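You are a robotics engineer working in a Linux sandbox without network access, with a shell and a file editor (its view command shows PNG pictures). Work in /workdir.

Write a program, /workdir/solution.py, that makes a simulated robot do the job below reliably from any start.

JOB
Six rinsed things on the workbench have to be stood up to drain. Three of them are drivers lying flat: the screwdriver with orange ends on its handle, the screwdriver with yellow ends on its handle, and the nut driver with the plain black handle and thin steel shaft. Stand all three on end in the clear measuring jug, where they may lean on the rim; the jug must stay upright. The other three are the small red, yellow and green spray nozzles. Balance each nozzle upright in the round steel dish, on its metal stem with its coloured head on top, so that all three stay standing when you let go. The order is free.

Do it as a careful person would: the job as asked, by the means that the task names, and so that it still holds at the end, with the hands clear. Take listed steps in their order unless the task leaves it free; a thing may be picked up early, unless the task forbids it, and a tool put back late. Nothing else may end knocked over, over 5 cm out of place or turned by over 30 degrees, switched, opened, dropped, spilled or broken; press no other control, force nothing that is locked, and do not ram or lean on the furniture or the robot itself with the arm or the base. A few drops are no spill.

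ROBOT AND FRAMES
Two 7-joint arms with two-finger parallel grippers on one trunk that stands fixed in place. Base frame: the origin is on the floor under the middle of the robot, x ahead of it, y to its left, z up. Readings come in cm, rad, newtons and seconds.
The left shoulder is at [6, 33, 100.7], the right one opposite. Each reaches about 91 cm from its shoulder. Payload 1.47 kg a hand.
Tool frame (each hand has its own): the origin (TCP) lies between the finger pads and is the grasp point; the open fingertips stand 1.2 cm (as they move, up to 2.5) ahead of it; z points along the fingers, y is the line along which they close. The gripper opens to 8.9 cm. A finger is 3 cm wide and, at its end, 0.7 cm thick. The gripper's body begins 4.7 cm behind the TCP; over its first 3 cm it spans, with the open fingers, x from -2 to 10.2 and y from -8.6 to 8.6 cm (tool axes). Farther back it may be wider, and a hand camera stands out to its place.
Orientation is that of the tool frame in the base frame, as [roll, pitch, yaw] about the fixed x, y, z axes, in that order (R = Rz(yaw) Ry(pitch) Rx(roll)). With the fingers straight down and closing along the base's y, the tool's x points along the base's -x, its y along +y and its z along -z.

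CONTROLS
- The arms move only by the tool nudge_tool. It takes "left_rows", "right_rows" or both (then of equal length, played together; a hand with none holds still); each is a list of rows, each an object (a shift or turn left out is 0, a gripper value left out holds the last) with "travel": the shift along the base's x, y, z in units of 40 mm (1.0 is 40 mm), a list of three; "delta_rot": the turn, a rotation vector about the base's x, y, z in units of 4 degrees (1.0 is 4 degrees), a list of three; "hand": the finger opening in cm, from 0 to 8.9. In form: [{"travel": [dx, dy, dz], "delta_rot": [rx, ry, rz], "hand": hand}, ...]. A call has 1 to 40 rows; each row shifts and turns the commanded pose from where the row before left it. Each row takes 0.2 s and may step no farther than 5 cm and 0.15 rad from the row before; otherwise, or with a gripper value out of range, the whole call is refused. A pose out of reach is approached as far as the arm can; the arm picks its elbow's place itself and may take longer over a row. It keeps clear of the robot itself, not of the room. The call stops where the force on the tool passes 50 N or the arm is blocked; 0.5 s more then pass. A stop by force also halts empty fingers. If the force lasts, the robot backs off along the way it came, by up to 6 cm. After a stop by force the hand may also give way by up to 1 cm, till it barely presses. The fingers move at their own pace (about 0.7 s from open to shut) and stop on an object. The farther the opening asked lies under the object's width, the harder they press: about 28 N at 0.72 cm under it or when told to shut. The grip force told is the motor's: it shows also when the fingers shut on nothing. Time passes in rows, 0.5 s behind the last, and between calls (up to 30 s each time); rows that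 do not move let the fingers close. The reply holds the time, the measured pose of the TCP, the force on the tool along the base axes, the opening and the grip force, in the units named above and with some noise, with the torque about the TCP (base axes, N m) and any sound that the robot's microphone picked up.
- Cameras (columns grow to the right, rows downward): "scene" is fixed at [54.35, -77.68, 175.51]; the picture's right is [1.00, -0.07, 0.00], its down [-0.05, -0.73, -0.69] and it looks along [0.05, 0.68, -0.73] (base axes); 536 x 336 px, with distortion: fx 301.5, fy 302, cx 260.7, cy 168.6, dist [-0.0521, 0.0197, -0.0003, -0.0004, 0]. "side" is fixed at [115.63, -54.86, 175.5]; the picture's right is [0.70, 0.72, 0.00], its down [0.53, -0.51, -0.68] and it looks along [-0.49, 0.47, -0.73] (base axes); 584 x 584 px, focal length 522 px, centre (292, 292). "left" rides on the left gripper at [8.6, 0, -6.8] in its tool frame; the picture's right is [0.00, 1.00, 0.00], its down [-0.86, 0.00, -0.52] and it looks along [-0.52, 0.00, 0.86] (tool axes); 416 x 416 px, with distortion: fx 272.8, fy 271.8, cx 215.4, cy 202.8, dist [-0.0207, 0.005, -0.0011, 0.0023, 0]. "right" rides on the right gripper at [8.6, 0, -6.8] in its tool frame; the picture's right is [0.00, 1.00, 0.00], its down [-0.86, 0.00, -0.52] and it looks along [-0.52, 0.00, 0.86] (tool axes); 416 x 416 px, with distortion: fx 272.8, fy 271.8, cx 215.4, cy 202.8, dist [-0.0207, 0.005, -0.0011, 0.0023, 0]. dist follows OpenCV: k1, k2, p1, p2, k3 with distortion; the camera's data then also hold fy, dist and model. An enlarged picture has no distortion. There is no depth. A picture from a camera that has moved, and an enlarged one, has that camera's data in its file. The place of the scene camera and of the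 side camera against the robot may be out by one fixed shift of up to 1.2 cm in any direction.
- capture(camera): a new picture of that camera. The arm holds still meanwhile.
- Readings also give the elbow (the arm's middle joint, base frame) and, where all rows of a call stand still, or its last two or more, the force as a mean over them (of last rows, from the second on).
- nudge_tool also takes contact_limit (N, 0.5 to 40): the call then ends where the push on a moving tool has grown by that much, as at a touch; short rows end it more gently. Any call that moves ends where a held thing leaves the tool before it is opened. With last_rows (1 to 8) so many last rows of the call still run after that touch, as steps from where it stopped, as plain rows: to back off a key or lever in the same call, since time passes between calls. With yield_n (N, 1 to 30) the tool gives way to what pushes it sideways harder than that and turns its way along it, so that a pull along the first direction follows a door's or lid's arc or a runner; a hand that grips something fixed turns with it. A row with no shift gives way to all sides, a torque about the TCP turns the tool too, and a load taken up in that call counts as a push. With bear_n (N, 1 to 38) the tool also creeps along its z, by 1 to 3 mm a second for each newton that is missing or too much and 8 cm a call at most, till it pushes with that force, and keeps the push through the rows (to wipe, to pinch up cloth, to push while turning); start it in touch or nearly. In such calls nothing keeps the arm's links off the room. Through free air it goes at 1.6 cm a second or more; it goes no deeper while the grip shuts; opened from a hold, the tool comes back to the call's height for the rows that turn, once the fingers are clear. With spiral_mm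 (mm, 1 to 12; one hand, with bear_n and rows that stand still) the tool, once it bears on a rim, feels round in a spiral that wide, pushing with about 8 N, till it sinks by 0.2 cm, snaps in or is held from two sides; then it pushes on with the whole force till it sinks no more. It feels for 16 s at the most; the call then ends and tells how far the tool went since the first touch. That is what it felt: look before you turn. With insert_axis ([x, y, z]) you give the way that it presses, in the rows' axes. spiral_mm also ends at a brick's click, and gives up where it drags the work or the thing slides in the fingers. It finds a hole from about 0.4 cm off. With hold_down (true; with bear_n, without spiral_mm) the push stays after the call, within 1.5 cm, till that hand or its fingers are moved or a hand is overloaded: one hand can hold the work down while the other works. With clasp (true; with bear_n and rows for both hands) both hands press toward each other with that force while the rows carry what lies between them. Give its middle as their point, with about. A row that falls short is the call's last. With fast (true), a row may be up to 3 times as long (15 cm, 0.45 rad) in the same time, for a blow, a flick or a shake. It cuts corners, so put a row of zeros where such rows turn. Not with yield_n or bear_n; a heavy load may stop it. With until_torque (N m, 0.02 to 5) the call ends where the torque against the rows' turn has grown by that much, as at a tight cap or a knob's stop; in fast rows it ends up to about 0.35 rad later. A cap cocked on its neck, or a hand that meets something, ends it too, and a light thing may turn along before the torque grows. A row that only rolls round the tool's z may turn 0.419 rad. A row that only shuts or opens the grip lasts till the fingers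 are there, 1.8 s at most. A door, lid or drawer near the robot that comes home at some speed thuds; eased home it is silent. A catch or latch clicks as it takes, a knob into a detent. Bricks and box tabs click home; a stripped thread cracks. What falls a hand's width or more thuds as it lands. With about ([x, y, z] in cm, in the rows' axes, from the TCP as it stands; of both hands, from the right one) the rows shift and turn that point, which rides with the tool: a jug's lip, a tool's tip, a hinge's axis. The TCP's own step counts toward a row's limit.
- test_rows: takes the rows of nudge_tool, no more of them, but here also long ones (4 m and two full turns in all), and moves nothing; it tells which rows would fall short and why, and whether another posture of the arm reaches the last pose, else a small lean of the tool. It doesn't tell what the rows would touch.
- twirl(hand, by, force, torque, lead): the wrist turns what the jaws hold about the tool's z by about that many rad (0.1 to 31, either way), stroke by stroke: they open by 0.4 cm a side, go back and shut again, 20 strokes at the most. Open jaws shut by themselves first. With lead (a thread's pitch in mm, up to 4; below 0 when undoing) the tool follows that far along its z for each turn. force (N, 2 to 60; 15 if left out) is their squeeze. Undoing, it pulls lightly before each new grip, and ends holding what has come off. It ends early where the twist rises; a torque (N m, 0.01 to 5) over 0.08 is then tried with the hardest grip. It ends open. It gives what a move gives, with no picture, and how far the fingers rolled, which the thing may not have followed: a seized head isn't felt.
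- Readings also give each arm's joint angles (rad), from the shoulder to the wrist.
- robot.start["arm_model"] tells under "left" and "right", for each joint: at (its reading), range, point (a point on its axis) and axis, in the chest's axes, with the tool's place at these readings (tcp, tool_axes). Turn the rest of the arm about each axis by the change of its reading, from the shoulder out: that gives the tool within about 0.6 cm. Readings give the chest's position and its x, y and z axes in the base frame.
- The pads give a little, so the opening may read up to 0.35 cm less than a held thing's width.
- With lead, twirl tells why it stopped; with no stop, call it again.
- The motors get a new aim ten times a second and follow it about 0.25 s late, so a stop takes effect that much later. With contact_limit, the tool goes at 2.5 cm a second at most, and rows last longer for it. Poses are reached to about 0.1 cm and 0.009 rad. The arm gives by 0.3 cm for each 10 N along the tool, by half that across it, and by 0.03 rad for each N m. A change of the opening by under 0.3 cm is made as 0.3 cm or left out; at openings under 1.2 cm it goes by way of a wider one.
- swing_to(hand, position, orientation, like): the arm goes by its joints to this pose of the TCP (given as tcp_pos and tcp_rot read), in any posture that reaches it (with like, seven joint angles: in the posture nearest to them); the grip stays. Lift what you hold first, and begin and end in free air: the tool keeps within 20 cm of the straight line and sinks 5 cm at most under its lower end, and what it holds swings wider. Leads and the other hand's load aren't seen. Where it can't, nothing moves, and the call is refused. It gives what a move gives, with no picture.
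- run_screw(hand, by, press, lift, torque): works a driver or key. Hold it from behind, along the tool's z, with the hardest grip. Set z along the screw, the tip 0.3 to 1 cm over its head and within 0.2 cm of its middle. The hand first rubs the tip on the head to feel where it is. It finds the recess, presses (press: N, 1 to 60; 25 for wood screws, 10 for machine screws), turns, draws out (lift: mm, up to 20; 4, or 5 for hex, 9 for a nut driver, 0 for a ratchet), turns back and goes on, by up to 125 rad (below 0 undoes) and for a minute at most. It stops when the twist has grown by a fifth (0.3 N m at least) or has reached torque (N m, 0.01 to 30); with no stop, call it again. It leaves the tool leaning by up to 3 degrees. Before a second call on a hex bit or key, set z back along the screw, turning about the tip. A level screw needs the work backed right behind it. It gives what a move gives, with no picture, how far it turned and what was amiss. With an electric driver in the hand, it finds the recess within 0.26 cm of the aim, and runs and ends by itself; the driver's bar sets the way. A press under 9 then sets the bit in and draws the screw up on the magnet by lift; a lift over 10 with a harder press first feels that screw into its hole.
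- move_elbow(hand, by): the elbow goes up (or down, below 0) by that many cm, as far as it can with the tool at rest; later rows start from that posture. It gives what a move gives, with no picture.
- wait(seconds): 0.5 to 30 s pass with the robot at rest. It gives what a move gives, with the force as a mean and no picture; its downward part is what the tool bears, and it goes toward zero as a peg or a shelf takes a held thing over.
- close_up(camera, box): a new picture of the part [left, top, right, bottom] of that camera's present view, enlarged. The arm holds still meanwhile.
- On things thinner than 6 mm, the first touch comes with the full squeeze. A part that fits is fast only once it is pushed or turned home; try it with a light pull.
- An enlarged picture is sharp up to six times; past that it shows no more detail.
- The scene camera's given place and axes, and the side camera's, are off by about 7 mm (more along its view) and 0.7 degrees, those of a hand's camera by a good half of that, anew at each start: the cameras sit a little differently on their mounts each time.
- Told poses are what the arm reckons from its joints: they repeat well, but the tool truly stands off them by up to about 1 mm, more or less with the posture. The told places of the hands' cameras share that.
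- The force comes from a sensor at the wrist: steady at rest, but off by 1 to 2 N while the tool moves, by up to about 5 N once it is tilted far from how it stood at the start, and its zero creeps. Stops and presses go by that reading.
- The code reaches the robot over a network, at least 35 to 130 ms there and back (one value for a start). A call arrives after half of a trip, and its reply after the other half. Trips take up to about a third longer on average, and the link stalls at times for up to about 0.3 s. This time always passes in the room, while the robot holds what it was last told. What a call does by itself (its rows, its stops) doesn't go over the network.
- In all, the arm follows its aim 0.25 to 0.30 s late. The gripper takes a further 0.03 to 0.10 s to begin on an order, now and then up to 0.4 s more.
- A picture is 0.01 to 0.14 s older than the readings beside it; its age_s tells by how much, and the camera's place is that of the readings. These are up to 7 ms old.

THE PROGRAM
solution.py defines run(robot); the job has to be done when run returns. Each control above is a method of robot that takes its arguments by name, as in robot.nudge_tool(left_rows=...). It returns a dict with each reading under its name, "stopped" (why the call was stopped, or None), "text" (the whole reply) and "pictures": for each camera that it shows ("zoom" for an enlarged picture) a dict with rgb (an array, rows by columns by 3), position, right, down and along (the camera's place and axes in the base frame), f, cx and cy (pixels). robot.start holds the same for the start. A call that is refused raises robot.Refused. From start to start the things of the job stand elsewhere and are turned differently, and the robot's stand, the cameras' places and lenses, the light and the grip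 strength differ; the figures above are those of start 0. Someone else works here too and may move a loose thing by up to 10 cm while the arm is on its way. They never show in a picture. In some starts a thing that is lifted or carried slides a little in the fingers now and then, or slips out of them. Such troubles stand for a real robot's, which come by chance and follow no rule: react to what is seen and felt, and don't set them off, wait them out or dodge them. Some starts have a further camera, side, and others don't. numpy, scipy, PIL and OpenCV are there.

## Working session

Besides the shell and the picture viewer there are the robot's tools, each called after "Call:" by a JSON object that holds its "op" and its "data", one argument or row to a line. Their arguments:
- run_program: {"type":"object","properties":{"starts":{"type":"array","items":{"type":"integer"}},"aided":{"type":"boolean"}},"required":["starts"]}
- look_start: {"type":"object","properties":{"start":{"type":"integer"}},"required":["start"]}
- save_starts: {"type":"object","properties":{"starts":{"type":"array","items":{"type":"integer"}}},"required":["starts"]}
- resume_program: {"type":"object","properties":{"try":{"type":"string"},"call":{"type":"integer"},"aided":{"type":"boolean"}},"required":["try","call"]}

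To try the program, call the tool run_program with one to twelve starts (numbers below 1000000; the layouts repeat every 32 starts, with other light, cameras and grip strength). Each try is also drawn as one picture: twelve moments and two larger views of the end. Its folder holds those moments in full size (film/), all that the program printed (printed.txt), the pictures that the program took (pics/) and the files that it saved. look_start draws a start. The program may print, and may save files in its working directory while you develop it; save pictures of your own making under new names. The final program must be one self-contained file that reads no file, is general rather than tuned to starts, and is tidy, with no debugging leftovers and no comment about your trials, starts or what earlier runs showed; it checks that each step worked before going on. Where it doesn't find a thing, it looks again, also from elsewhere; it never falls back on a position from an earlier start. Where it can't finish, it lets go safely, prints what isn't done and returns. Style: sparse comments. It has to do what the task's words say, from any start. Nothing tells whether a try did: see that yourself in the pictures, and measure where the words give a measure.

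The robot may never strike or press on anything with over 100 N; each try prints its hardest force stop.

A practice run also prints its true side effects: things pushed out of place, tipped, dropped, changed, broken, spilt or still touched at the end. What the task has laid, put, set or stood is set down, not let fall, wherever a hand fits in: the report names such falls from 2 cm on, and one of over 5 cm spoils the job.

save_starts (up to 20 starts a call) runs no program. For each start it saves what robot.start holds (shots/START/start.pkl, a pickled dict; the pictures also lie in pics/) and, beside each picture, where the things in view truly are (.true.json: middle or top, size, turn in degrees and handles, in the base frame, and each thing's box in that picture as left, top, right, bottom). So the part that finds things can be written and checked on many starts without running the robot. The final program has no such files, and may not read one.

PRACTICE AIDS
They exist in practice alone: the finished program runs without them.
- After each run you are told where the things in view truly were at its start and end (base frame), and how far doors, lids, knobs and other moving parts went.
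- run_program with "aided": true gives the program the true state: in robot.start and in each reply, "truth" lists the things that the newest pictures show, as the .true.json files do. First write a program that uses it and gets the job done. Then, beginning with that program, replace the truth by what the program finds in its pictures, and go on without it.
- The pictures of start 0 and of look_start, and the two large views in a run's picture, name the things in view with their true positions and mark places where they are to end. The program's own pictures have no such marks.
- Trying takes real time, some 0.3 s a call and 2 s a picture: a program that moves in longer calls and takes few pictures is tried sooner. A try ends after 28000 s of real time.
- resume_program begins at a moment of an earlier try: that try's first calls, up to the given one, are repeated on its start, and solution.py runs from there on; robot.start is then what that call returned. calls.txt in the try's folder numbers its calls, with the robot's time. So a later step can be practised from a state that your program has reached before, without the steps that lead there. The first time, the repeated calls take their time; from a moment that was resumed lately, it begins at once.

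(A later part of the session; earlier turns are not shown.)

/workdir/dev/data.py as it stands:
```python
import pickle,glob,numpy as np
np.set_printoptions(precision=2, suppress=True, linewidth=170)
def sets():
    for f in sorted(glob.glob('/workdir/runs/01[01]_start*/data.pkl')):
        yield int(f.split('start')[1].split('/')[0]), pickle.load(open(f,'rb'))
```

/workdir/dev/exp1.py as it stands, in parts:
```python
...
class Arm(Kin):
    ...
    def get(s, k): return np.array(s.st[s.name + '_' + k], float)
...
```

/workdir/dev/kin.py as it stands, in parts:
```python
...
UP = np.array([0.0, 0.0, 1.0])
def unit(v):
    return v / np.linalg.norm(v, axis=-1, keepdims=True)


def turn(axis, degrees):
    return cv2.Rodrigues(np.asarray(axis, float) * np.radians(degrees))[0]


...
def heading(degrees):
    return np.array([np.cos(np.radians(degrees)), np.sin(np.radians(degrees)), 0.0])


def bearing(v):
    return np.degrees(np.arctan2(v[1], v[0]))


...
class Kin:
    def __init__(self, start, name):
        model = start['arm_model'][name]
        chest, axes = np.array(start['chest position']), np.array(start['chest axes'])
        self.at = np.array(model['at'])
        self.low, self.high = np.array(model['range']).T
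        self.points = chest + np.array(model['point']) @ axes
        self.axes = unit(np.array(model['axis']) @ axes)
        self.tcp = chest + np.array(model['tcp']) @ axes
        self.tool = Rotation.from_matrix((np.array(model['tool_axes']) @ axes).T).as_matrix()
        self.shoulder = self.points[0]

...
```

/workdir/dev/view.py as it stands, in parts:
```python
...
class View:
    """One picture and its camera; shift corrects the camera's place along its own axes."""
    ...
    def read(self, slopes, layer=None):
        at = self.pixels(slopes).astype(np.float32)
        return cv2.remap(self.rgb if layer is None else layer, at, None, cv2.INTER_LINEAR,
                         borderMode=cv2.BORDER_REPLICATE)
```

View /workdir/m.png

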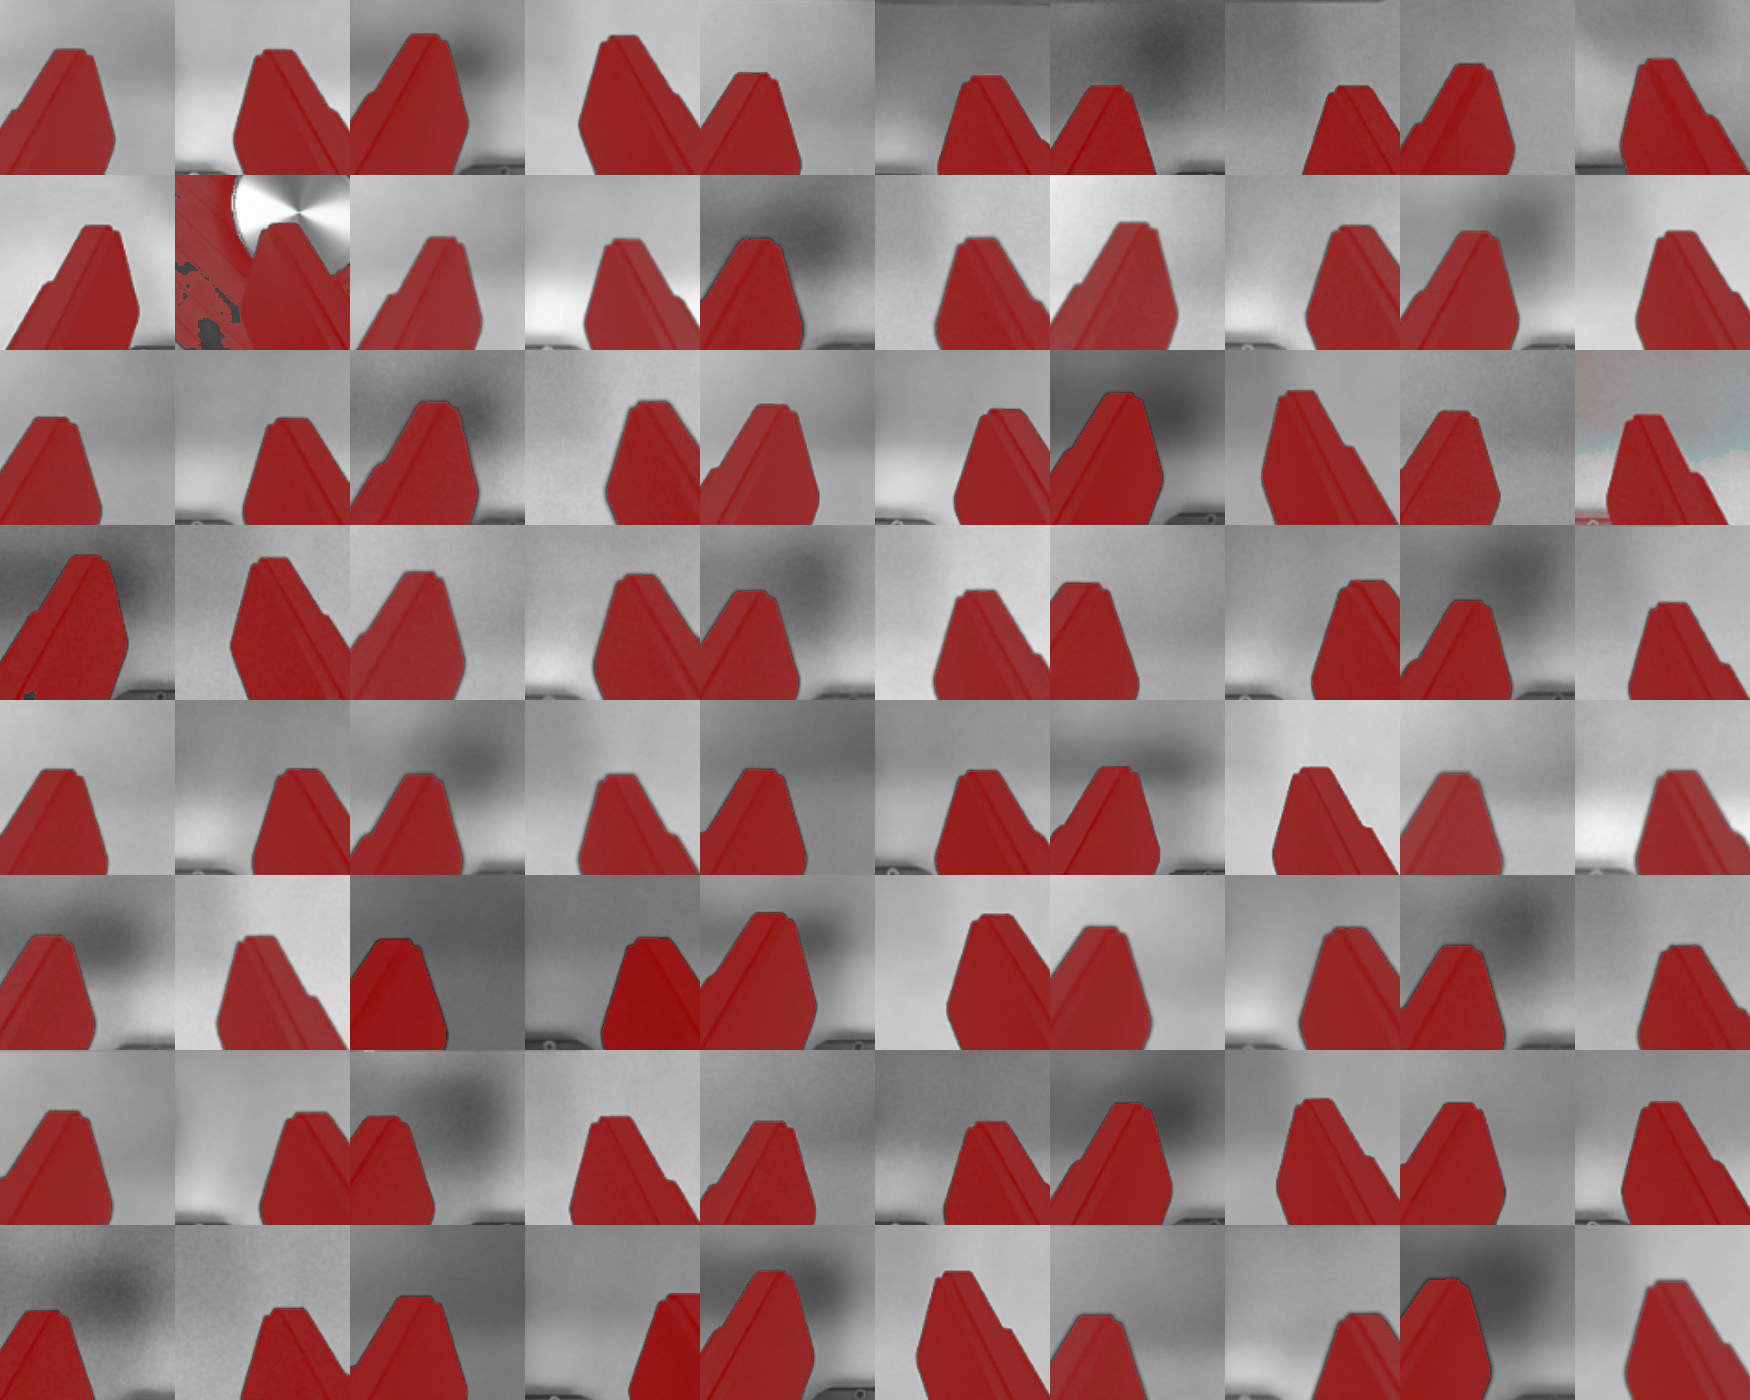

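```bash
cd /workdir; cat >> dev/view.py <<'E'


def climb(score, start, span, steps=9, rounds=4):
    """Grid search that narrows around its best point; score takes an array of candidates."""
    best, span = np.array(start, float), np.array(span, float)
    for _ in range(rounds):
        cube = np.stack(np.meshgrid(*[np.linspace(-1, 1, steps)] * len(best)), -1).reshape(-1, len(best))
        values = score(best + span * cube)
        best, span = best + span * cube[values.argmax()], span * 2.5 / (steps - 1)
        steps = min(steps, 7)
    return best, values.max()
E
cat > /tmp/a.py <<'E'
import sys; sys.path.insert(0,'dev')
from data import *; from view import *
LENS=np.array([8.6,0,-6.8]); LA=np.array([[0,1,0],[-0.8557,0,-0.5175],[-0.5175,0,0.8557]])
def outline(P):
    xf,zt,yi,yo,xb,zi=P
    edges=[((xf,yo,0.2),(xf,yo,0.8)),((xf,yo-.15,zt),(xf,yi+.25,zt)),((1.0,yi,zi),(-1.0,yi,zi)),((xb,yi,0.5),(xb,yi,-0.3))]
    pts=[];nr=[]
    for s in(1,-1):
        for a,b in edges:
            l=(np.linspace(a,b,5)*[1,s,1]-LENS)@LA.T; sl=l[:,:2]/l[:,2:]; t=unit(sl[-1]-sl[0])
            pts.append(l); nr.append(np.tile(s*np.array([-t[1],t[0]]),(5,1)))
    return np.concatenate(pts),np.concatenate(nr)
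P=[1.35,1.2,4.44,5.1,-1.5,1.1]
pts,nr=outline(P)
R=[];O=[]
for s,d in sets():
    for sh in d['shots']:
        if sh['tag']!='ready': continue
        v=View(sh['pic']); g=cv2.GaussianBlur(v.rgb.mean(-1),(0,0),0.7)
        def con(c,off=0,gap=0.006):
            l=pts-c[:,None]; sl=l[...,:2]/l[...,2:]+off*nr
            return v.read(sl+gap*nr,g),v.read(sl-gap*nr,g)
        def score(c):
            o,i=con(c); return ((o-i)/(o+60)).mean(1)
        c,val=climb(score,[0,0,0],[1.1,1.1,1.1],19)
        offs=np.linspace(-.02,.02,81); prof=np.array([np.subtract(*con(c[None],o,0.003))[0].reshape(8,5).mean(1) for o in offs])
        O.append(offs[prof.argmax(0)]*272); R.append(c)
        o,i=con(c[None],gap=0.01)
        print(s,sh['hand'][0],c,round(val,2),(o>1.5*i).mean(),O[-1].round(1))
print(np.mean(R,0),np.std(R,0),np.median(O,0),np.std(O,0))
E
python /tmp/a.py
```

```text
32 l [ 0.02  0.19 -0.08] 0.43 1.0 [ 1.9 -0.5  1.2  1.2  1.9 -0.7  1.2  1.2]
32 r [ 0.03  0.46 -0.31] 0.42 1.0 [ 1.8 -0.7  1.1  1.2  1.8  0.1  1.5  1.1]
33 l [ 0.12 -0.27  0.37] 0.35 0.75 [ 4.1 -1.  -0.3  0.4  4.4  0.8  0.4 -0.4]
33 r [-0.1  -0.45  0.62] 0.37 0.75 [ 4.6  0.3  0.3 -0.1  4.9  0.3  0.  -0.3]
34 l [ 0.19 -0.12 -0.52] 0.37 1.0 [ 1.6 -0.1  1.5  0.8  1.1 -2.7  0.   1.8]
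34 r [-0.37  0.11 -0.6 ] 0.36 0.925 [ 1.4  0.3  2.   1.4  1.5 -1.5  1.1  1.5]
35 l [-0.2  -0.22 -0.64] 0.42 1.0 [ 1.6 -0.8  0.8  1.1  1.6  0.   1.2  0.8]
35 r [ 0.12 -0.03  0.31] 0.38 1.0 [ 1.8 -0.4  1.5  0.8  2.  -0.7  1.4  1.1]
36 l [-0.39  0.26  0.24] 0.42 1.0 [ 1.9 -1.4  1.   1.5  1.8  0.3  1.5  0.8]
36 r [-0.06  0.03 -0.13] 0.41 1.0 [ 1.5 -0.3  1.2  1.1  2.  -0.5  1.2  1.1]
37 l [ 0.06 -0.04  0.63] 0.38 1.0 [ 1.9 -0.8  1.4  1.5  2.2 -0.7  1.5  1.1]
37 r [-0.4   0.2   0.18] 0.38 1.0 [ 1.6 -0.5  1.2  0.8  1.8 -0.7  1.1  1.2]
38 l [-0.27  0.08  0.33] 0.37 0.75 [ 4.1 -0.8 -0.3  0.4  4.2  1.4  0.7 -0.3]
38 r [ 0.32  0.24 -0.78] 0.39 1.0 [ 1.5 -0.1  1.5  1.   1.9 -0.8  0.8  1.2]
39 l [ 0.54 -0.16 -0.45] 0.37 1.0 [ 1.5 -1.9  0.8  1.6  2.2  0.4  1.6  0.7]
39 r [-0.11  0.49 -0.61] 0.39 1.0 [ 1.5 -0.8  1.   1.6  2.3  0.4  1.2  0.8]
40 l [-0.09  0.27  0.21] 0.41 1.0 [ 1.5 -1.2  1.   1.5  1.8 -0.1  1.5  0.7]
40 r [ 0.18 -0.05  0.4 ] 0.39 1.0 [ 1.8 -0.4  1.4  1.1  2.2 -0.7  1.1  1. ]
41 l [0.   0.27 1.34] 0.39 0.75 [ 5.4  0.8  0.4 -0.3  4.8 -0.4  0.3  0.3]
41 r [ 0.11 -0.41 -0.15] 0.38 1.0 [ 1.6 -1.4  0.8  1.2  2.3  0.1  1.5  1. ]
42 l [-0.11 -0.06  0.7 ] 0.39 1.0 [ 2.3 -0.4  1.5  1.1  2.  -0.7  1.4  1.2]
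42 r [ 0.1  -0.38 -0.21] 0.4 1.0 [ 1.5 -0.4  1.1  0.7  1.8 -0.1  1.2  1. ]
43 l [ 0.08 -0.16  0.26] 0.37 1.0 [ 1.8 -1.2  1.5  1.5  1.8 -0.4  1.5  1.1]
43 r [ 0.22 -0.22 -0.24] 0.41 1.0 [ 1.8 -0.7  1.1  1.1  1.9 -0.1  1.6  1.4]
44 l [ 0.13 -0.18  0.35] 0.38 1.0 [ 1.9 -0.3  1.6  1.   1.5 -1.5  1.   1.2]
44 r [ 0.43 -0.05 -0.  ] 0.39 1.0 [ 1.8 -0.4  1.4  1.1  2.7 -0.1  1.1  0.5]
45 l [0.01 0.07 0.86] 0.35 0.75 [ 4.1  0.4  0.5  0.1  4.1 -0.4  0.1  0.4]
45 r [-0.15  0.49  0.32] 0.4 1.0 [ 2.  -1.1  1.   1.4  2.  -0.3  1.6  1.2]
46 l [-0.01  0.3   0.8 ] 0.4 1.0 [ 2.  -0.8  1.4  1.2  2.2 -0.3  1.5  0.8]
46 r [ 0.07 -0.17  0.35] 0.38 1.0 [ 1.8 -0.4  1.6  1.   2.2 -0.1  1.5  1. ]
47 l [-0.24  0.1   0.78] 0.41 1.0 [ 1.9 -0.8  1.5  1.5  2.2  0.   1.5  1. ]
47 r [ 0.5  -0.09  0.39] 0.41 0.875 [ 2.3 -0.4  1.2  1.2  4.1 -0.1  0.3  0.1]
48 l [-0.11 -0.28  0.07] 0.36 0.75 [ 4.5  0.4  0.  -0.1  4.2  0.3  0.  -0.1]
48 r [ 0.02  0.08 -0.56] 0.37 1.0 [ 1.8  0.1  1.2  0.5  1.8 -2.   0.5  1.6]
49 l [ 0.27  0.11 -0.16] 0.41 1.0 [ 2.  -0.4  1.4  1.1  1.8 -0.8  1.   1.4]
49 r [ 0.14 -0.37  0.7 ] 0.37 0.9 [ 2.2  0.   1.8  1.1  3.7 -1.4  0.   0.5]
50 l [-0.5  -0.03  1.06] 0.38 0.75 [ 5.2  0.8  0.5 -0.3  4.6 -0.4 -0.1  0.1]
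50 r [ 0.21  0.14 -0.68] 0.4 0.875 [ 1.8 -0.4  1.2  1.4  3.4  0.   0.3  0.3]
51 l [-0.1  -0.32  1.18] 0.36 1.0 [ 2.4 -0.4  1.6  1.   1.9 -1.2  1.4  1.4]
51 r [0.37 0.16 0.36] 0.36 1.0 [ 1.4 -1.2  1.1  1.4  2.4  0.1  1.2  0.5]
[ 0.03 -0.    0.17] [0.24 0.24 0.54] [ 1.77 -0.41  1.22  1.09  2.11 -0.27  1.22  0.95] [1.1  0.58 0.52 0.51 1.05 0.74 0.56 0.53]
```

```bash
cd /workdir; python - <<'E'
import re
s=open('/tmp/a.py').read()
s=s.replace("P=[1.35,1.2,4.44,5.1,-1.5,1.1]","P=eval(sys.argv[1])").replace("        print(s,sh","        len(sys.argv)>2 and print(s,sh")
open('/tmp/a.py','w').write(s)
E
python /tmp/a.py "[1.35,1.17,4.40,5.2,-1.5,1.1]"; python /tmp/a.py "[1.35,1.17,4.43,5.24,-1.5,1.1]"; python /tmp/a.py "[1.35,1.17,4.43,5.24,-1.55,1.05]"
```

```text
[ 0.03 -0.01  0.17] [0.24 0.24 0.55] [ 0.    0.14  0.14  0.    0.14  0.27  0.27 -0.07] [0.29 0.54 0.31 0.31 0.86 0.63 0.93 0.69]
[ 0.03 -0.02  0.09] [0.24 0.24 0.56] [0.   0.27 0.   0.14 0.14 0.41 0.14 0.14] [0.3  0.54 0.29 0.29 0.24 0.6  0.31 0.28]
[ 0.03 -0.01  0.08] [0.24 0.24 0.56] [ 0.   -0.14  0.54 -0.41  0.14  0.14  0.54 -0.41] [0.24 0.49 0.29 0.27 0.21 0.67 0.31 0.28]
```

```bash
cd /workdir; cat > dev/view.py <<'E'
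from kin import *
# ---
LENS = np.array([8.6, 0.0, -6.8])
LENS_AXES = np.array([[0, 1, 0], [-0.8557, 0, -0.5175], [-0.5175, 0, 0.8557]])
FINGER_EDGES = [[(1.35, 5.23, 0.2), (1.35, 5.23, 0.8)], [(1.35, 5.08, 1.17), (1.35, 4.67, 1.17)],
                [(1.0, 4.42, 1.1), (-1.0, 4.42, 1.1)], [(-1.5, 4.42, 0.5), (-1.5, 4.42, -0.3)]]


def climb(score, start, span, steps=9, rounds=4):
    """Grid search that narrows around its best point; score rates an array of candidates."""
    best, span = np.array(start, float), np.array(span, float)
    for _ in range(rounds):
        cube = np.stack(np.meshgrid(*[np.linspace(-1, 1, steps)] * len(best)), -1).reshape(-1, len(best))
        values = score(best + span * cube)
        best, span = best + span * cube[values.argmax()], span * 2.5 / (steps - 1)
        steps = min(steps, 7)
    return best, values.max()


def blur(layer, sigma):
    return cv2.GaussianBlur(layer, (0, 0), sigma)


class View:
    """One picture and its camera; mount corrects the camera's place (cm, own axes) and its roll."""

    def __init__(self, picture, mount=(0.0, 0.0, 0.0, 0.0)):
        self.rgb = np.asarray(picture['rgb'], np.float32)
        told = Rotation.from_matrix([picture['right'], picture['down'], picture['along']]).as_matrix()
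        self.eye = np.array(picture['position'], float) + np.array(mount[:3]) @ told
        self.axes = turn(UP, mount[3]) @ told
        self.f = np.array([picture['f'], picture.get('fy', picture['f'])], float)
        self.centre = np.array([picture['cx'], picture['cy']]) - 0.5
        self.dist = np.array(picture.get('dist', np.zeros(5)), float)
        self.grey = blur(self.rgb.mean(-1), 0.6)

    def slopes(self, points):
        local = (points - self.eye) @ self.axes.T
        return local[..., :2] / np.maximum(local[..., 2:], 1e-3)

    def pixels(self, slopes):
        x, y = np.moveaxis(np.clip(slopes, -1.5, 1.5), -1, 0)
        k1, k2, p1, p2, k3 = self.dist
        r2 = x * x + y * y
        gain = 1 + r2 * (k1 + r2 * (k2 + r2 * k3))
        bent = np.stack([x * gain + 2 * p1 * x * y + p2 * (r2 + 2 * x * x),
                         y * gain + p1 * (r2 + 2 * y * y) + 2 * p2 * x * y], -1)
        return (bent * self.f + self.centre).astype(np.float32)

    def read(self, layer, pixels):
        flat = pixels.reshape(-1, 2)
        rows = np.pad(flat, ((0, -len(flat) % 512), (0, 0))).reshape(-1, 512, 2)
        values = cv2.remap(layer, rows, None, cv2.INTER_LINEAR, borderMode=cv2.BORDER_REPLICATE)
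        return values.reshape(-1, *layer.shape[2:])[:len(flat)].reshape(*pixels.shape[:-1], *layer.shape[2:])

    def at(self, layer, points):
        return self.read(layer, self.pixels(self.slopes(points)))


def fit_mount(view):
    """The camera's mounting error from the outline of the open fingers, or None on a dark ground."""
    sides = np.repeat([1, -1], len(FINGER_EDGES))
    points = np.array([np.linspace(a, b, 5) * [1, side, 1] for side in (1, -1) for a, b in FINGER_EDGES])
    points = (points - LENS) @ LENS_AXES.T
    along = unit(np.diff((points[..., :2] / points[..., 2:])[:, ::4], axis=1))
    out = 0.006 * sides[:, None, None] * along[..., ::-1] * [-1, 1]

    def both_sides(mounts, reach=1.0):
        local = points - mounts[:, None, None, :3]
        slopes = local[..., :2] / local[..., 2:]
        slopes = slopes + np.radians(mounts[:, None, None, 3:]) * slopes[..., ::-1] * [-1, 1]
        return [view.read(view.grey, view.pixels(slopes + way * reach * out)) for way in (1, -1)]

    def contrast(mounts):
        outside, inside = both_sides(mounts)
        return ((outside - inside) / (outside + 60)).mean((1, 2))

    shift, _ = climb(lambda c: contrast(np.c_[c, np.zeros(len(c))]), np.zeros(3), [1.1, 1.1, 1.9], 21, 2)
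    mount, _ = climb(contrast, np.r_[shift, 0], [0.05, 0.05, 0.15, 0.8], 7)
    outside, inside = both_sides(mount[None], 1.7)
    return mount if (outside > 1.5 * inside).mean() > 0.9 else None
E
cat >> dev/data.py <<'E'
import os
def mounts():
    from view import View, fit_mount
    f='/tmp/mounts.pkl'
    if not os.path.exists(f):
        M={(s,sh['hand']):fit_mount(View(sh['pic'])) for s,d in sets() for sh in d['shots'] if sh['tag']=='ready'}
        pickle.dump(M,open(f,'wb'))
    return pickle.load(open(f,'rb'))
def views(*tags):
    from view import View
    M=mounts()
    for s,d in sets():
        for sh in d['shots']:
            if sh['tag'] in tags:
                m=M[s,sh['hand']]
                yield s,sh['tag'],View(sh['pic'],np.zeros(4) if m is None else m),d['truth']
E
cat > /tmp/a.py <<'E'
import sys; sys.path.insert(0,'dev')
from data import *; from view import *
import time; t=time.time(); M=mounts(); print(time.time()-t,[k for k in M if M[k] is None]); A=np.array([m for m in M.values() if m is not None]); print(A.mean(0),A.std(0))
# mean rectified drivers
acc={}
for s,tag,v,tr in views('driversZ','drivers'):
    for t in tr:
        if 'driver' in t['name']:
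            e=heading(t['yaw']); n=np.cross(UP,e); a,b=np.meshgrid(np.arange(-14,14.01,.05),np.arange(-3,3.01,.05))
            P=np.array(t['centre'])+a[...,None]*e+b[...,None]*n; P[...,2]=87.55
            im=v.at(v.rgb,P); im=im/np.median(im.reshape(-1,3),0)*50
            acc.setdefault((t['name'],tag),[]).append(im)
rows=[]
for k in sorted(acc):
    m=np.median(acc[k],0); m=cv2.resize(m,None,fx=2.5,fy=2.5)
    m=np.clip(255*(m/255)**.7,0,255)
    for x in range(-14,15): m[:6 if x%5 else 16,int((x+14)*50)+1]=(0,255,255)
    for y in range(-3,3): m[int((y+3)*50)+1,:12]=(0,255,255)
    rows.append(m)
cv2.imwrite('m.png',np.vstack(rows)[...,::-1])
E
rm -f /tmp/mounts.pkl; python /tmp/a.py
```

```text
6.7337915897369385 [(34, 'right')]
[ 0.04 -0.02  0.14  0.04] [0.24 0.24 0.56 0.25][ WARN:0@9.700] global loadsave.cpp:1063 imwrite_ Unsupported depth image for selected encoder is fallbacked to CV_8U.
```

View /workdir/m.png

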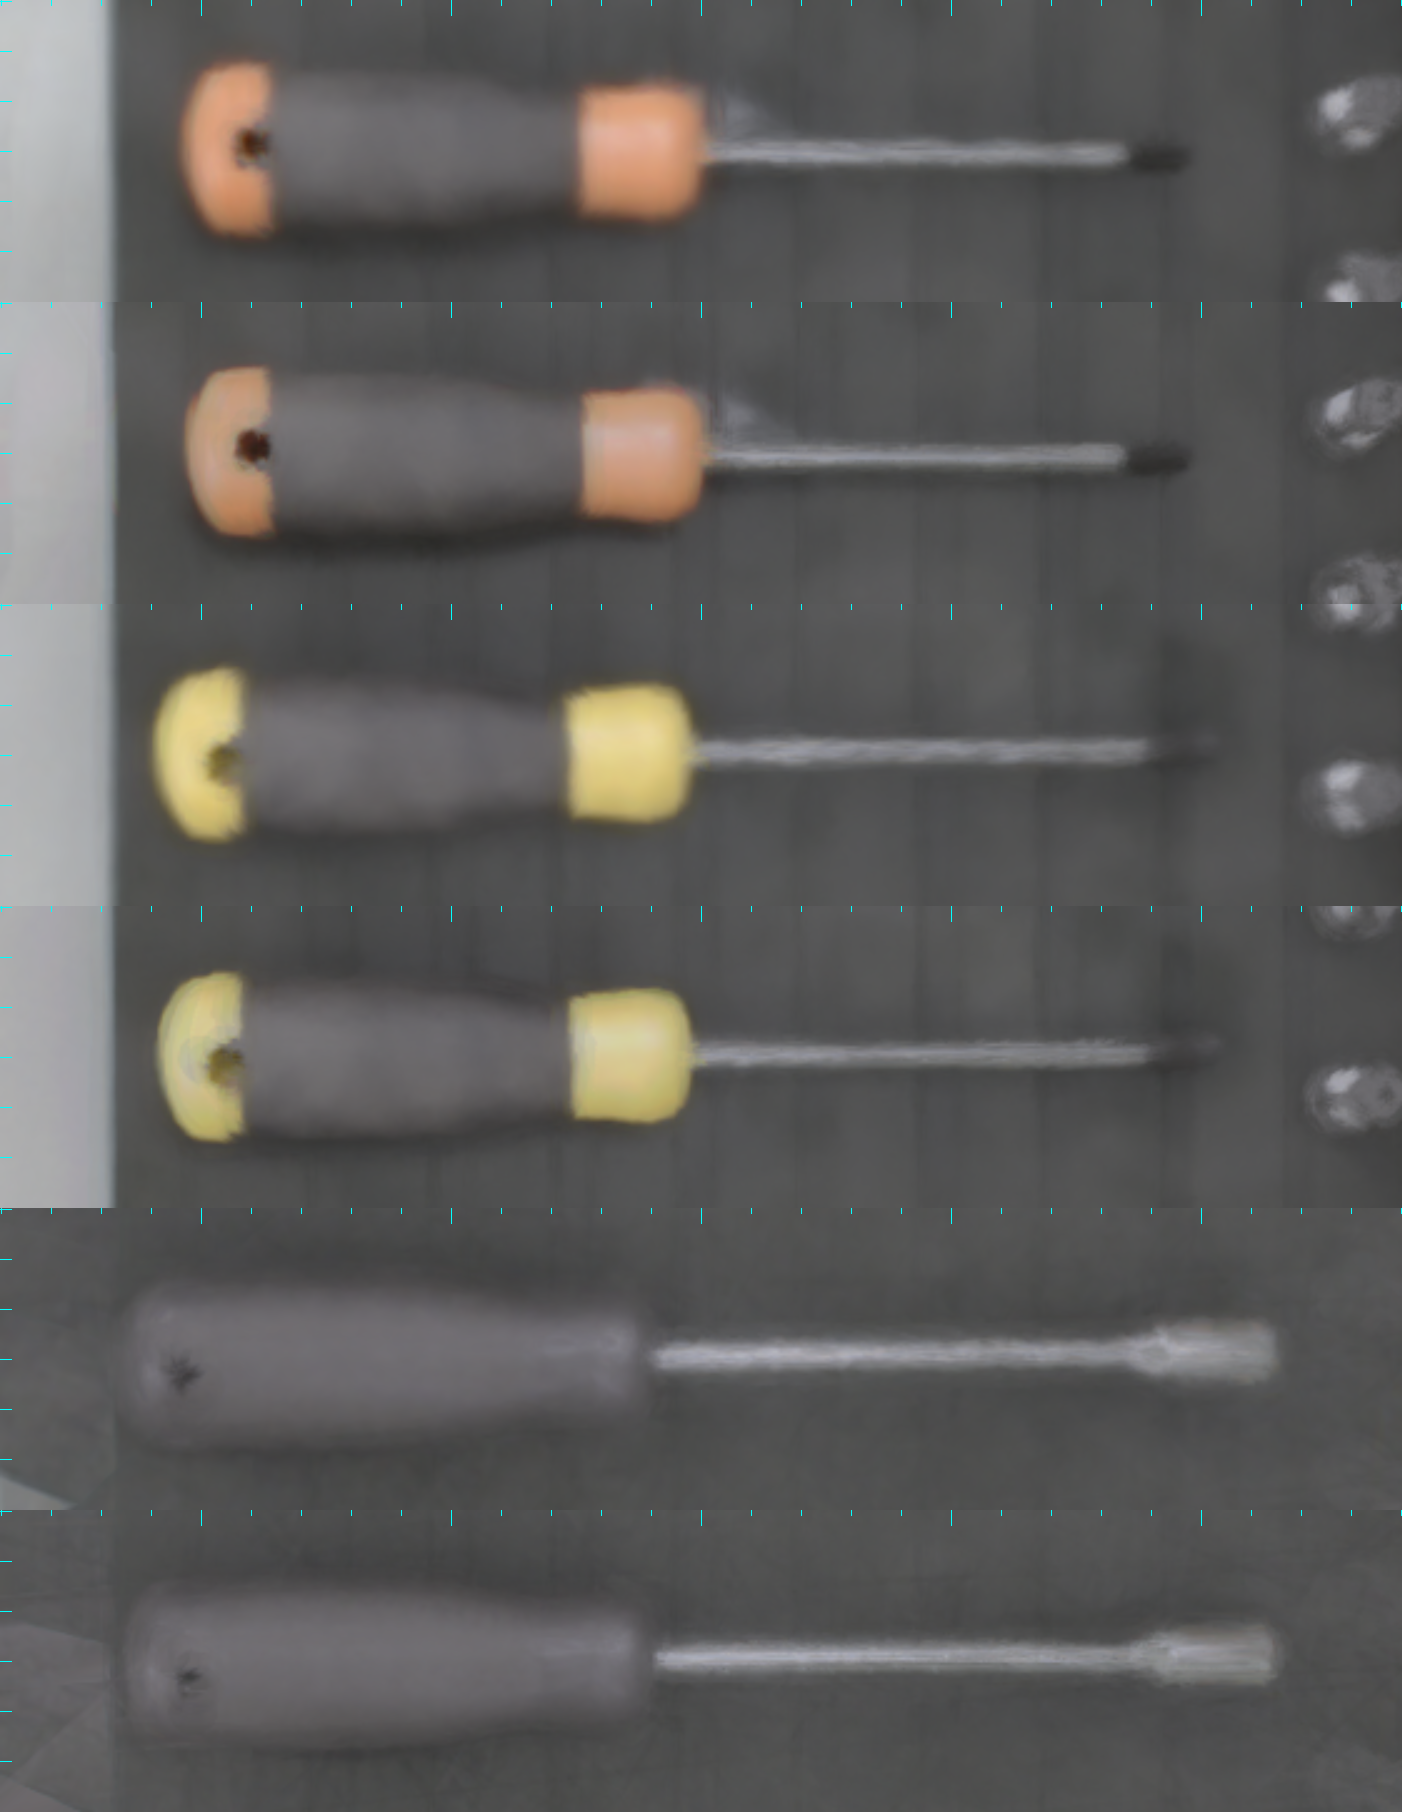

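```bash
cd /workdir; cat > /tmp/a.py <<'E'
import sys; sys.path.insert(0,'dev')
from data import *; from view import *
acc={}; C={}
for s,tag,v,tr in views('driversZ','drivers','jug','dish','nozzles','ready'):
    dark=v.rgb[v.grey<np.percentile(v.grey,40)].mean(0); wb=v.rgb*dark.mean()/dark
    hsv=cv2.cvtColor(wb/255,cv2.COLOR_RGB2HSV); hsv[...,0]=(hsv[...,0]+60)%360-60; hsv[...,2]*=255/dark.mean()
    def add(k,P):
        px=v.pixels(v.slopes(P))
        if (px>5).all() and (px[...,0]<410).all() and (px[...,1]<(410 if tag=='driversZ' else 235)).all():
            x=v.read(hsv,px); m=np.median(x,0)
            if k=='noz': k+='_'+('r' if m[0]<20 else 'y' if m[0]<90 else 'g')
            C.setdefault(k,[]).append(m)
    for t in tr:
        c=np.array(t['centre']); e=heading(t['yaw'])
        if 'screw' in t['name']:
            add(t['name'][:4],c+np.linspace(-2,-.6,5)[:,None]*e+UP*.5)
        if 'nozzle' in t['name']:
            add('noz',np.array([[c[0],c[1],89.0]+.65*heading(a) for a in range(0,360,45)]))
        if t['name'].split()[-1]==tag:
            n=np.cross(UP,e); a,b=np.meshgrid(np.arange(-12,12.01,.05),np.arange(-9,9.01,.05))
            P=c+(a[...,None]-(1.45 if tag=='jug' else 0))*e+b[...,None]*n; P[...,2]=100.5 if tag=='jug' else 90.2
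            im=v.at(wb,P)/dark.mean()*45
            acc.setdefault(tag,[]).append(im)
for k in C: print(k,len(C[k]),np.percentile(C[k],[0,5,50,95,100],axis=0).T.round(2).tolist())
rows=[]
for k in sorted(acc):
    row=[]
    for m in [np.median(acc[k],0)]+acc[k][1:20:7]:
        m=np.clip(255*(m/255)**.7,0,255)
        for x in range(-12,13): m[:6 if x%5 else 16,int((x+12)*20)]=(0,255,255)
        row.append(m)
    rows.append(np.hstack(row))
    if k=='jug': rows.append(np.hstack([np.clip(255*(m/255)**.7,0,255) for m in acc[k][2:20:5]]))
cv2.imwrite('m.png',np.vstack(rows)[...,::-1].astype(np.uint8))
E
python /tmp/a.py
```

```text
cros 67 [[10.42, 11.83, 17.33, 24.86, 232.88], [0.06, 0.12, 0.47, 0.57, 0.59], [3.59, 3.98, 6.46, 8.05, 8.92]]
flat 63 [[22.42, 42.06, 45.17, 62.6, 221.75], [0.02, 0.11, 0.49, 0.57, 0.58], [3.28, 3.92, 6.5, 7.82, 8.73]]
noz_r 48 [[-11.74, -8.32, -4.73, -2.98, -2.66], [0.41, 0.48, 0.64, 0.75, 0.75], [4.07, 4.54, 5.41, 6.6, 7.27]]
noz_y 37 [[48.58, 49.04, 50.84, 59.24, 63.0], [0.18, 0.37, 0.64, 0.8, 0.84], [4.99, 5.1, 6.25, 7.18, 7.27]]
noz_g 40 [[138.72, 139.57, 141.96, 147.48, 147.96], [0.31, 0.37, 0.51, 0.64, 0.65], [3.06, 3.45, 4.27, 5.04, 5.2]]
```

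View /workdir/m.png

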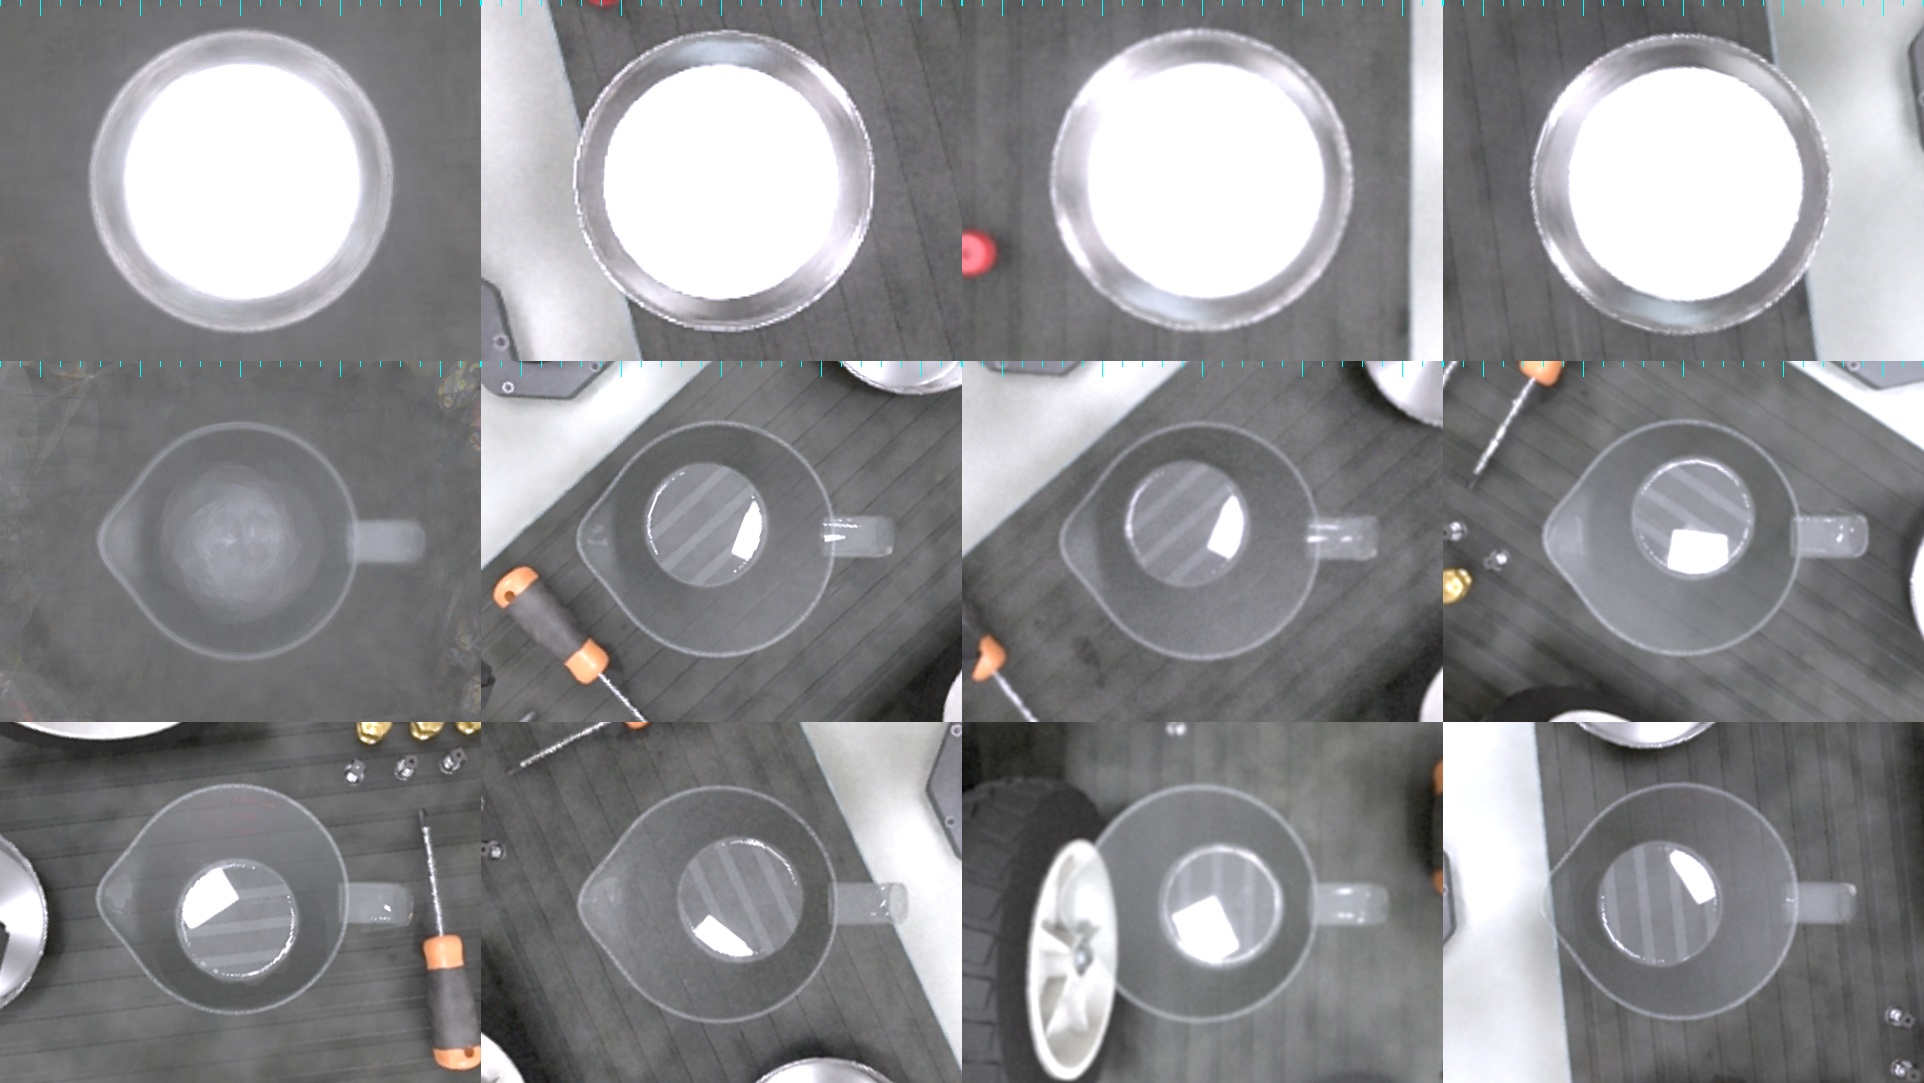

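```bash
cd /workdir; python - <<'E'
s=open('dev/view.py').read()
s=s.replace('''        self.grey = blur(self.rgb.mean(-1), 0.6)
''','''        self.grey = blur(self.rgb.mean(-1), 0.6)
        dark = self.rgb[self.grey <= np.percentile(self.grey, 40)].mean(0) + 1
        self.dark, self.even = dark.mean(), self.rgb * (dark.mean() / dark)

    def colour(self, name):
        """How much each pixel looks like that paint, from 0 to 1."""
        hue, vivid, value = np.moveaxis(cv2.cvtColor(self.even, cv2.COLOR_RGB2HSV), -1, 0)
        middle, width = HUES[name]
        off = np.abs((hue - middle + 180) % 360 - 180)
        return (ramp(width - off, -3, 3) * ramp(vivid, 0.1, 0.3) * ramp(vivid * value / self.dark, 0.3, 1.0))

    def sees(self, points):
        """Whether the points lie in the picture, clear of the open fingers."""
        slopes = self.slopes(points)
        pixels, side, low = self.pixels(slopes), np.abs(slopes[..., 0]), slopes[..., 1]
        inside = np.all((pixels >= 1) & (pixels <= np.array(self.grey.shape[::-1]) - 2), -1)
        return inside & (low < 0.62) & ((low < 0.16) | (side < 0.34))

    def rays(self, pixels):
        slopes = cv2.undistortPoints((np.reshape(pixels, (-1, 1, 2)) - self.centre) / self.f, np.eye(3), self.dist)
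        return unit(np.c_[slopes[:, 0], np.ones(len(slopes))] @ self.axes)

    def ground(self, pixels, height):
        rays = self.rays(pixels)
        return self.eye + rays * (height - self.eye[2]) / np.minimum(rays[:, 2:], -0.05)
''')
s=s.replace('''def blur(''','''def ramp(value, low, high):
    return np.clip((value - low) / (high - low), 0, 1)


def blur(''')
s=s.replace("FINGER_EDGES =","HUES = {'red': (-8, 13), 'orange': (19, 13), 'yellow': (52, 17), 'green': (142, 35)}\nFINGER_EDGES =",1)
open('dev/view.py','w').write(s)
s=open('dev/kin.py').read()
s=s.replace("""    return np.array([np.cos(np.radians(degrees)), np.sin(np.radians(degrees)), 0.0])""","""    angle = np.radians(degrees)
    return np.stack([np.cos(angle), np.sin(angle), np.zeros_like(angle)], -1)""")
open('dev/kin.py','w').write(s)
E
cat > dev/find.py <<'E'
from view import *
# ---
class Bench:
    """The top's height and its front edge: inward is the edge's normal, front its distance."""

    def __init__(self, top, facing, front):
        self.top, self.front = top, front
        self.inward, self.across = heading(facing), heading(facing + 90)

    def depth(self, points):
        return points @ self.inward - self.front

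    def point(self, depth, across, height=0.0):
        return (np.multiply.outer(self.front + np.asarray(depth), self.inward)
                + np.multiply.outer(across, self.across) + (self.top + height) * UP)


def fit_edge(views, top):
    """The line nearest the robot where the bright floor meets the dark top."""
    along = np.arange(-70, 70.1, 3.5)[:, None]

    def step(lines, gaps):
        inward, total = heading(lines[:, :1]), 0
        points = inward * lines[:, 1, None, None] + heading(lines[:, :1] + 90) * along + top * UP
        for view in views:
            ratios = [view.at(view.grey, points - gap * inward) / (view.at(view.grey, points + gap * inward) + 5)
                      for gap in gaps]
            total += (ramp(np.min(ratios, 0), 1.1, 2.6) * view.sees(points)).sum(1)
        return total

    lines = np.stack(np.meshgrid(np.arange(-90, 90.1, 1.5), np.arange(25, 90.1, 1.0)), -1).reshape(-1, 2)
    line = lines[step(lines, (1.5, 4.0)).argmax()]
    line, support = climb(lambda c: step(c, (0.3, 1.0)), line, [2.5, 2.5], 21, 3)
    return Bench(top, *line) if support > 5 else None


def fit_top(first, second, bench, reach):
    """The height at which the top's grain matches in two views."""
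    depth, across = np.meshgrid(np.arange(-1, 23, 0.15), np.arange(-90, 90, 0.15), indexing='ij')
    plane = bench.point(depth, across)
    plane = plane[:, (first.sees(plane) & second.sees(plane)).mean(0) > 0.5]
    if plane.shape[1] < 60:
        return None

    def grain(view, rise):
        flat = np.log(view.at(view.grey, plane + rise * UP) + 5)
        fine = blur(flat, 1.0) - blur(flat, 4.0)
        return fine / np.sqrt(blur(fine * fine, 6.0) + 1e-5) * (blur(flat, 4.0) < np.log(2.2 * view.dark + 5))

    def match(rises):
        return np.array([np.mean(grain(first, rise) * grain(second, rise)) for rise in rises[:, 0]])

    rise, quality = climb(match, [0.0], [reach], int(8 * reach) + 1, 3)
    return bench.top + rise[0], quality
E
cat > /tmp/a.py <<'E'
import sys,time; sys.path.insert(0,'dev')
from data import *; from find import *
V={}
for s,tag,v,tr in views('drivers','jug','dish','nozzles','ready'): V.setdefault(s,[]).append(v)
for s,(rl,dr,jg,ds,nz,rr) in ((s,[v[0],v[2],v[3],v[4],v[5],v[1]]) for s,v in V.items()):
    t=time.time(); b=fit_edge([rl,rr],86); t1=time.time()-t
    print(s,round(bearing(b.inward),1),round(b.front,2),np.ravel([fit_top(a,c,b,3) or (0,0) for a,c in((rl,dr),(dr,jg),(rr,nz),(ds,nz),(rr,ds))]),round(t1,1),round(time.time()-t,1))
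E
python /tmp/a.py
```

```text
32 0.1 62.79 [85.9   0.49 87.    0.22 86.19  0.3  85.75  0.24 86.65  0.33] 0.6 3.3
33 0.2 52.75 [85.65  0.36 86.16  0.18 86.1   0.41 86.25  0.32 85.94  0.36] 0.5 3.2
34 -44.6 58.25 [85.54  0.12 85.94  0.25  0.    0.   83.1   0.2  86.4   0.18] 0.5 1.9
35 0.1 57.79 [86.06  0.49 86.1   0.37 86.21  0.36 86.75  0.48 86.    0.48] 0.4 3.8
36 -0.2 52.69 [86.15  0.45 86.75  0.23 85.85  0.43 85.85  0.3  85.69  0.4 ] 0.6 3.6
37 0.0 57.85 [86.    0.43 87.    0.15 86.04  0.32 85.96  0.24 85.65  0.32] 0.6 3.1
38 0.0 58.06 [86.35  0.48 86.85  0.29 86.25  0.57 85.31  0.36 85.81  0.33] 0.5 3.2
39 -0.1 57.94 [86.35  0.38 86.75  0.19 86.1   0.37 86.04  0.24 85.96  0.27] 0.5 3.3
40 0.1 52.85 [86.    0.5  86.69  0.26 86.1   0.39 86.06  0.32 86.15  0.35] 0.6 3.9
41 -0.0 52.9 [86.04  0.46 86.81  0.18 86.19  0.49 86.15  0.42 86.04  0.42] 0.5 3.5
42 -0.1 57.9 [86.25  0.47 86.71  0.22 85.81  0.47 85.65  0.32 85.65  0.33] 0.5 3.6
43 -0.2 62.81 [86.25  0.46 85.9   0.24 85.85  0.35 85.9   0.39 85.85  0.46] 0.6 3.8
44 0.0 57.85 [86.15  0.51 86.    0.24 85.94  0.36 85.9   0.26 86.    0.34] 0.5 3.5
45 -0.2 63.0 [86.4   0.51 86.25  0.31 86.15  0.4  85.9   0.45 86.    0.35] 0.5 3.4
46 0.1 52.94 [85.94  0.53 86.69  0.21 86.15  0.43 86.04  0.33 86.15  0.33] 0.6 3.1
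47 0.2 52.6 [85.69  0.51 86.75  0.22 85.75  0.45 85.85  0.41 86.06  0.42] 0.6 3.5
48 -0.0 57.81 [85.94  0.43 86.5   0.18 86.1   0.46 85.65  0.26 85.75  0.34] 0.6 3.4
49 -0.1 57.56 [85.94  0.49 86.71  0.22 85.75  0.36 86.16  0.31 85.46  0.3 ] 0.6 3.7
50 0.1 57.81 [86.06  0.5  86.35  0.19 86.29  0.34 86.02  0.39 86.19  0.48] 0.6 4.0
51 -0.1 52.85 [86.04  0.47 86.79  0.22 85.85  0.5  85.85  0.43 86.    0.41] 0.6 3.6
```

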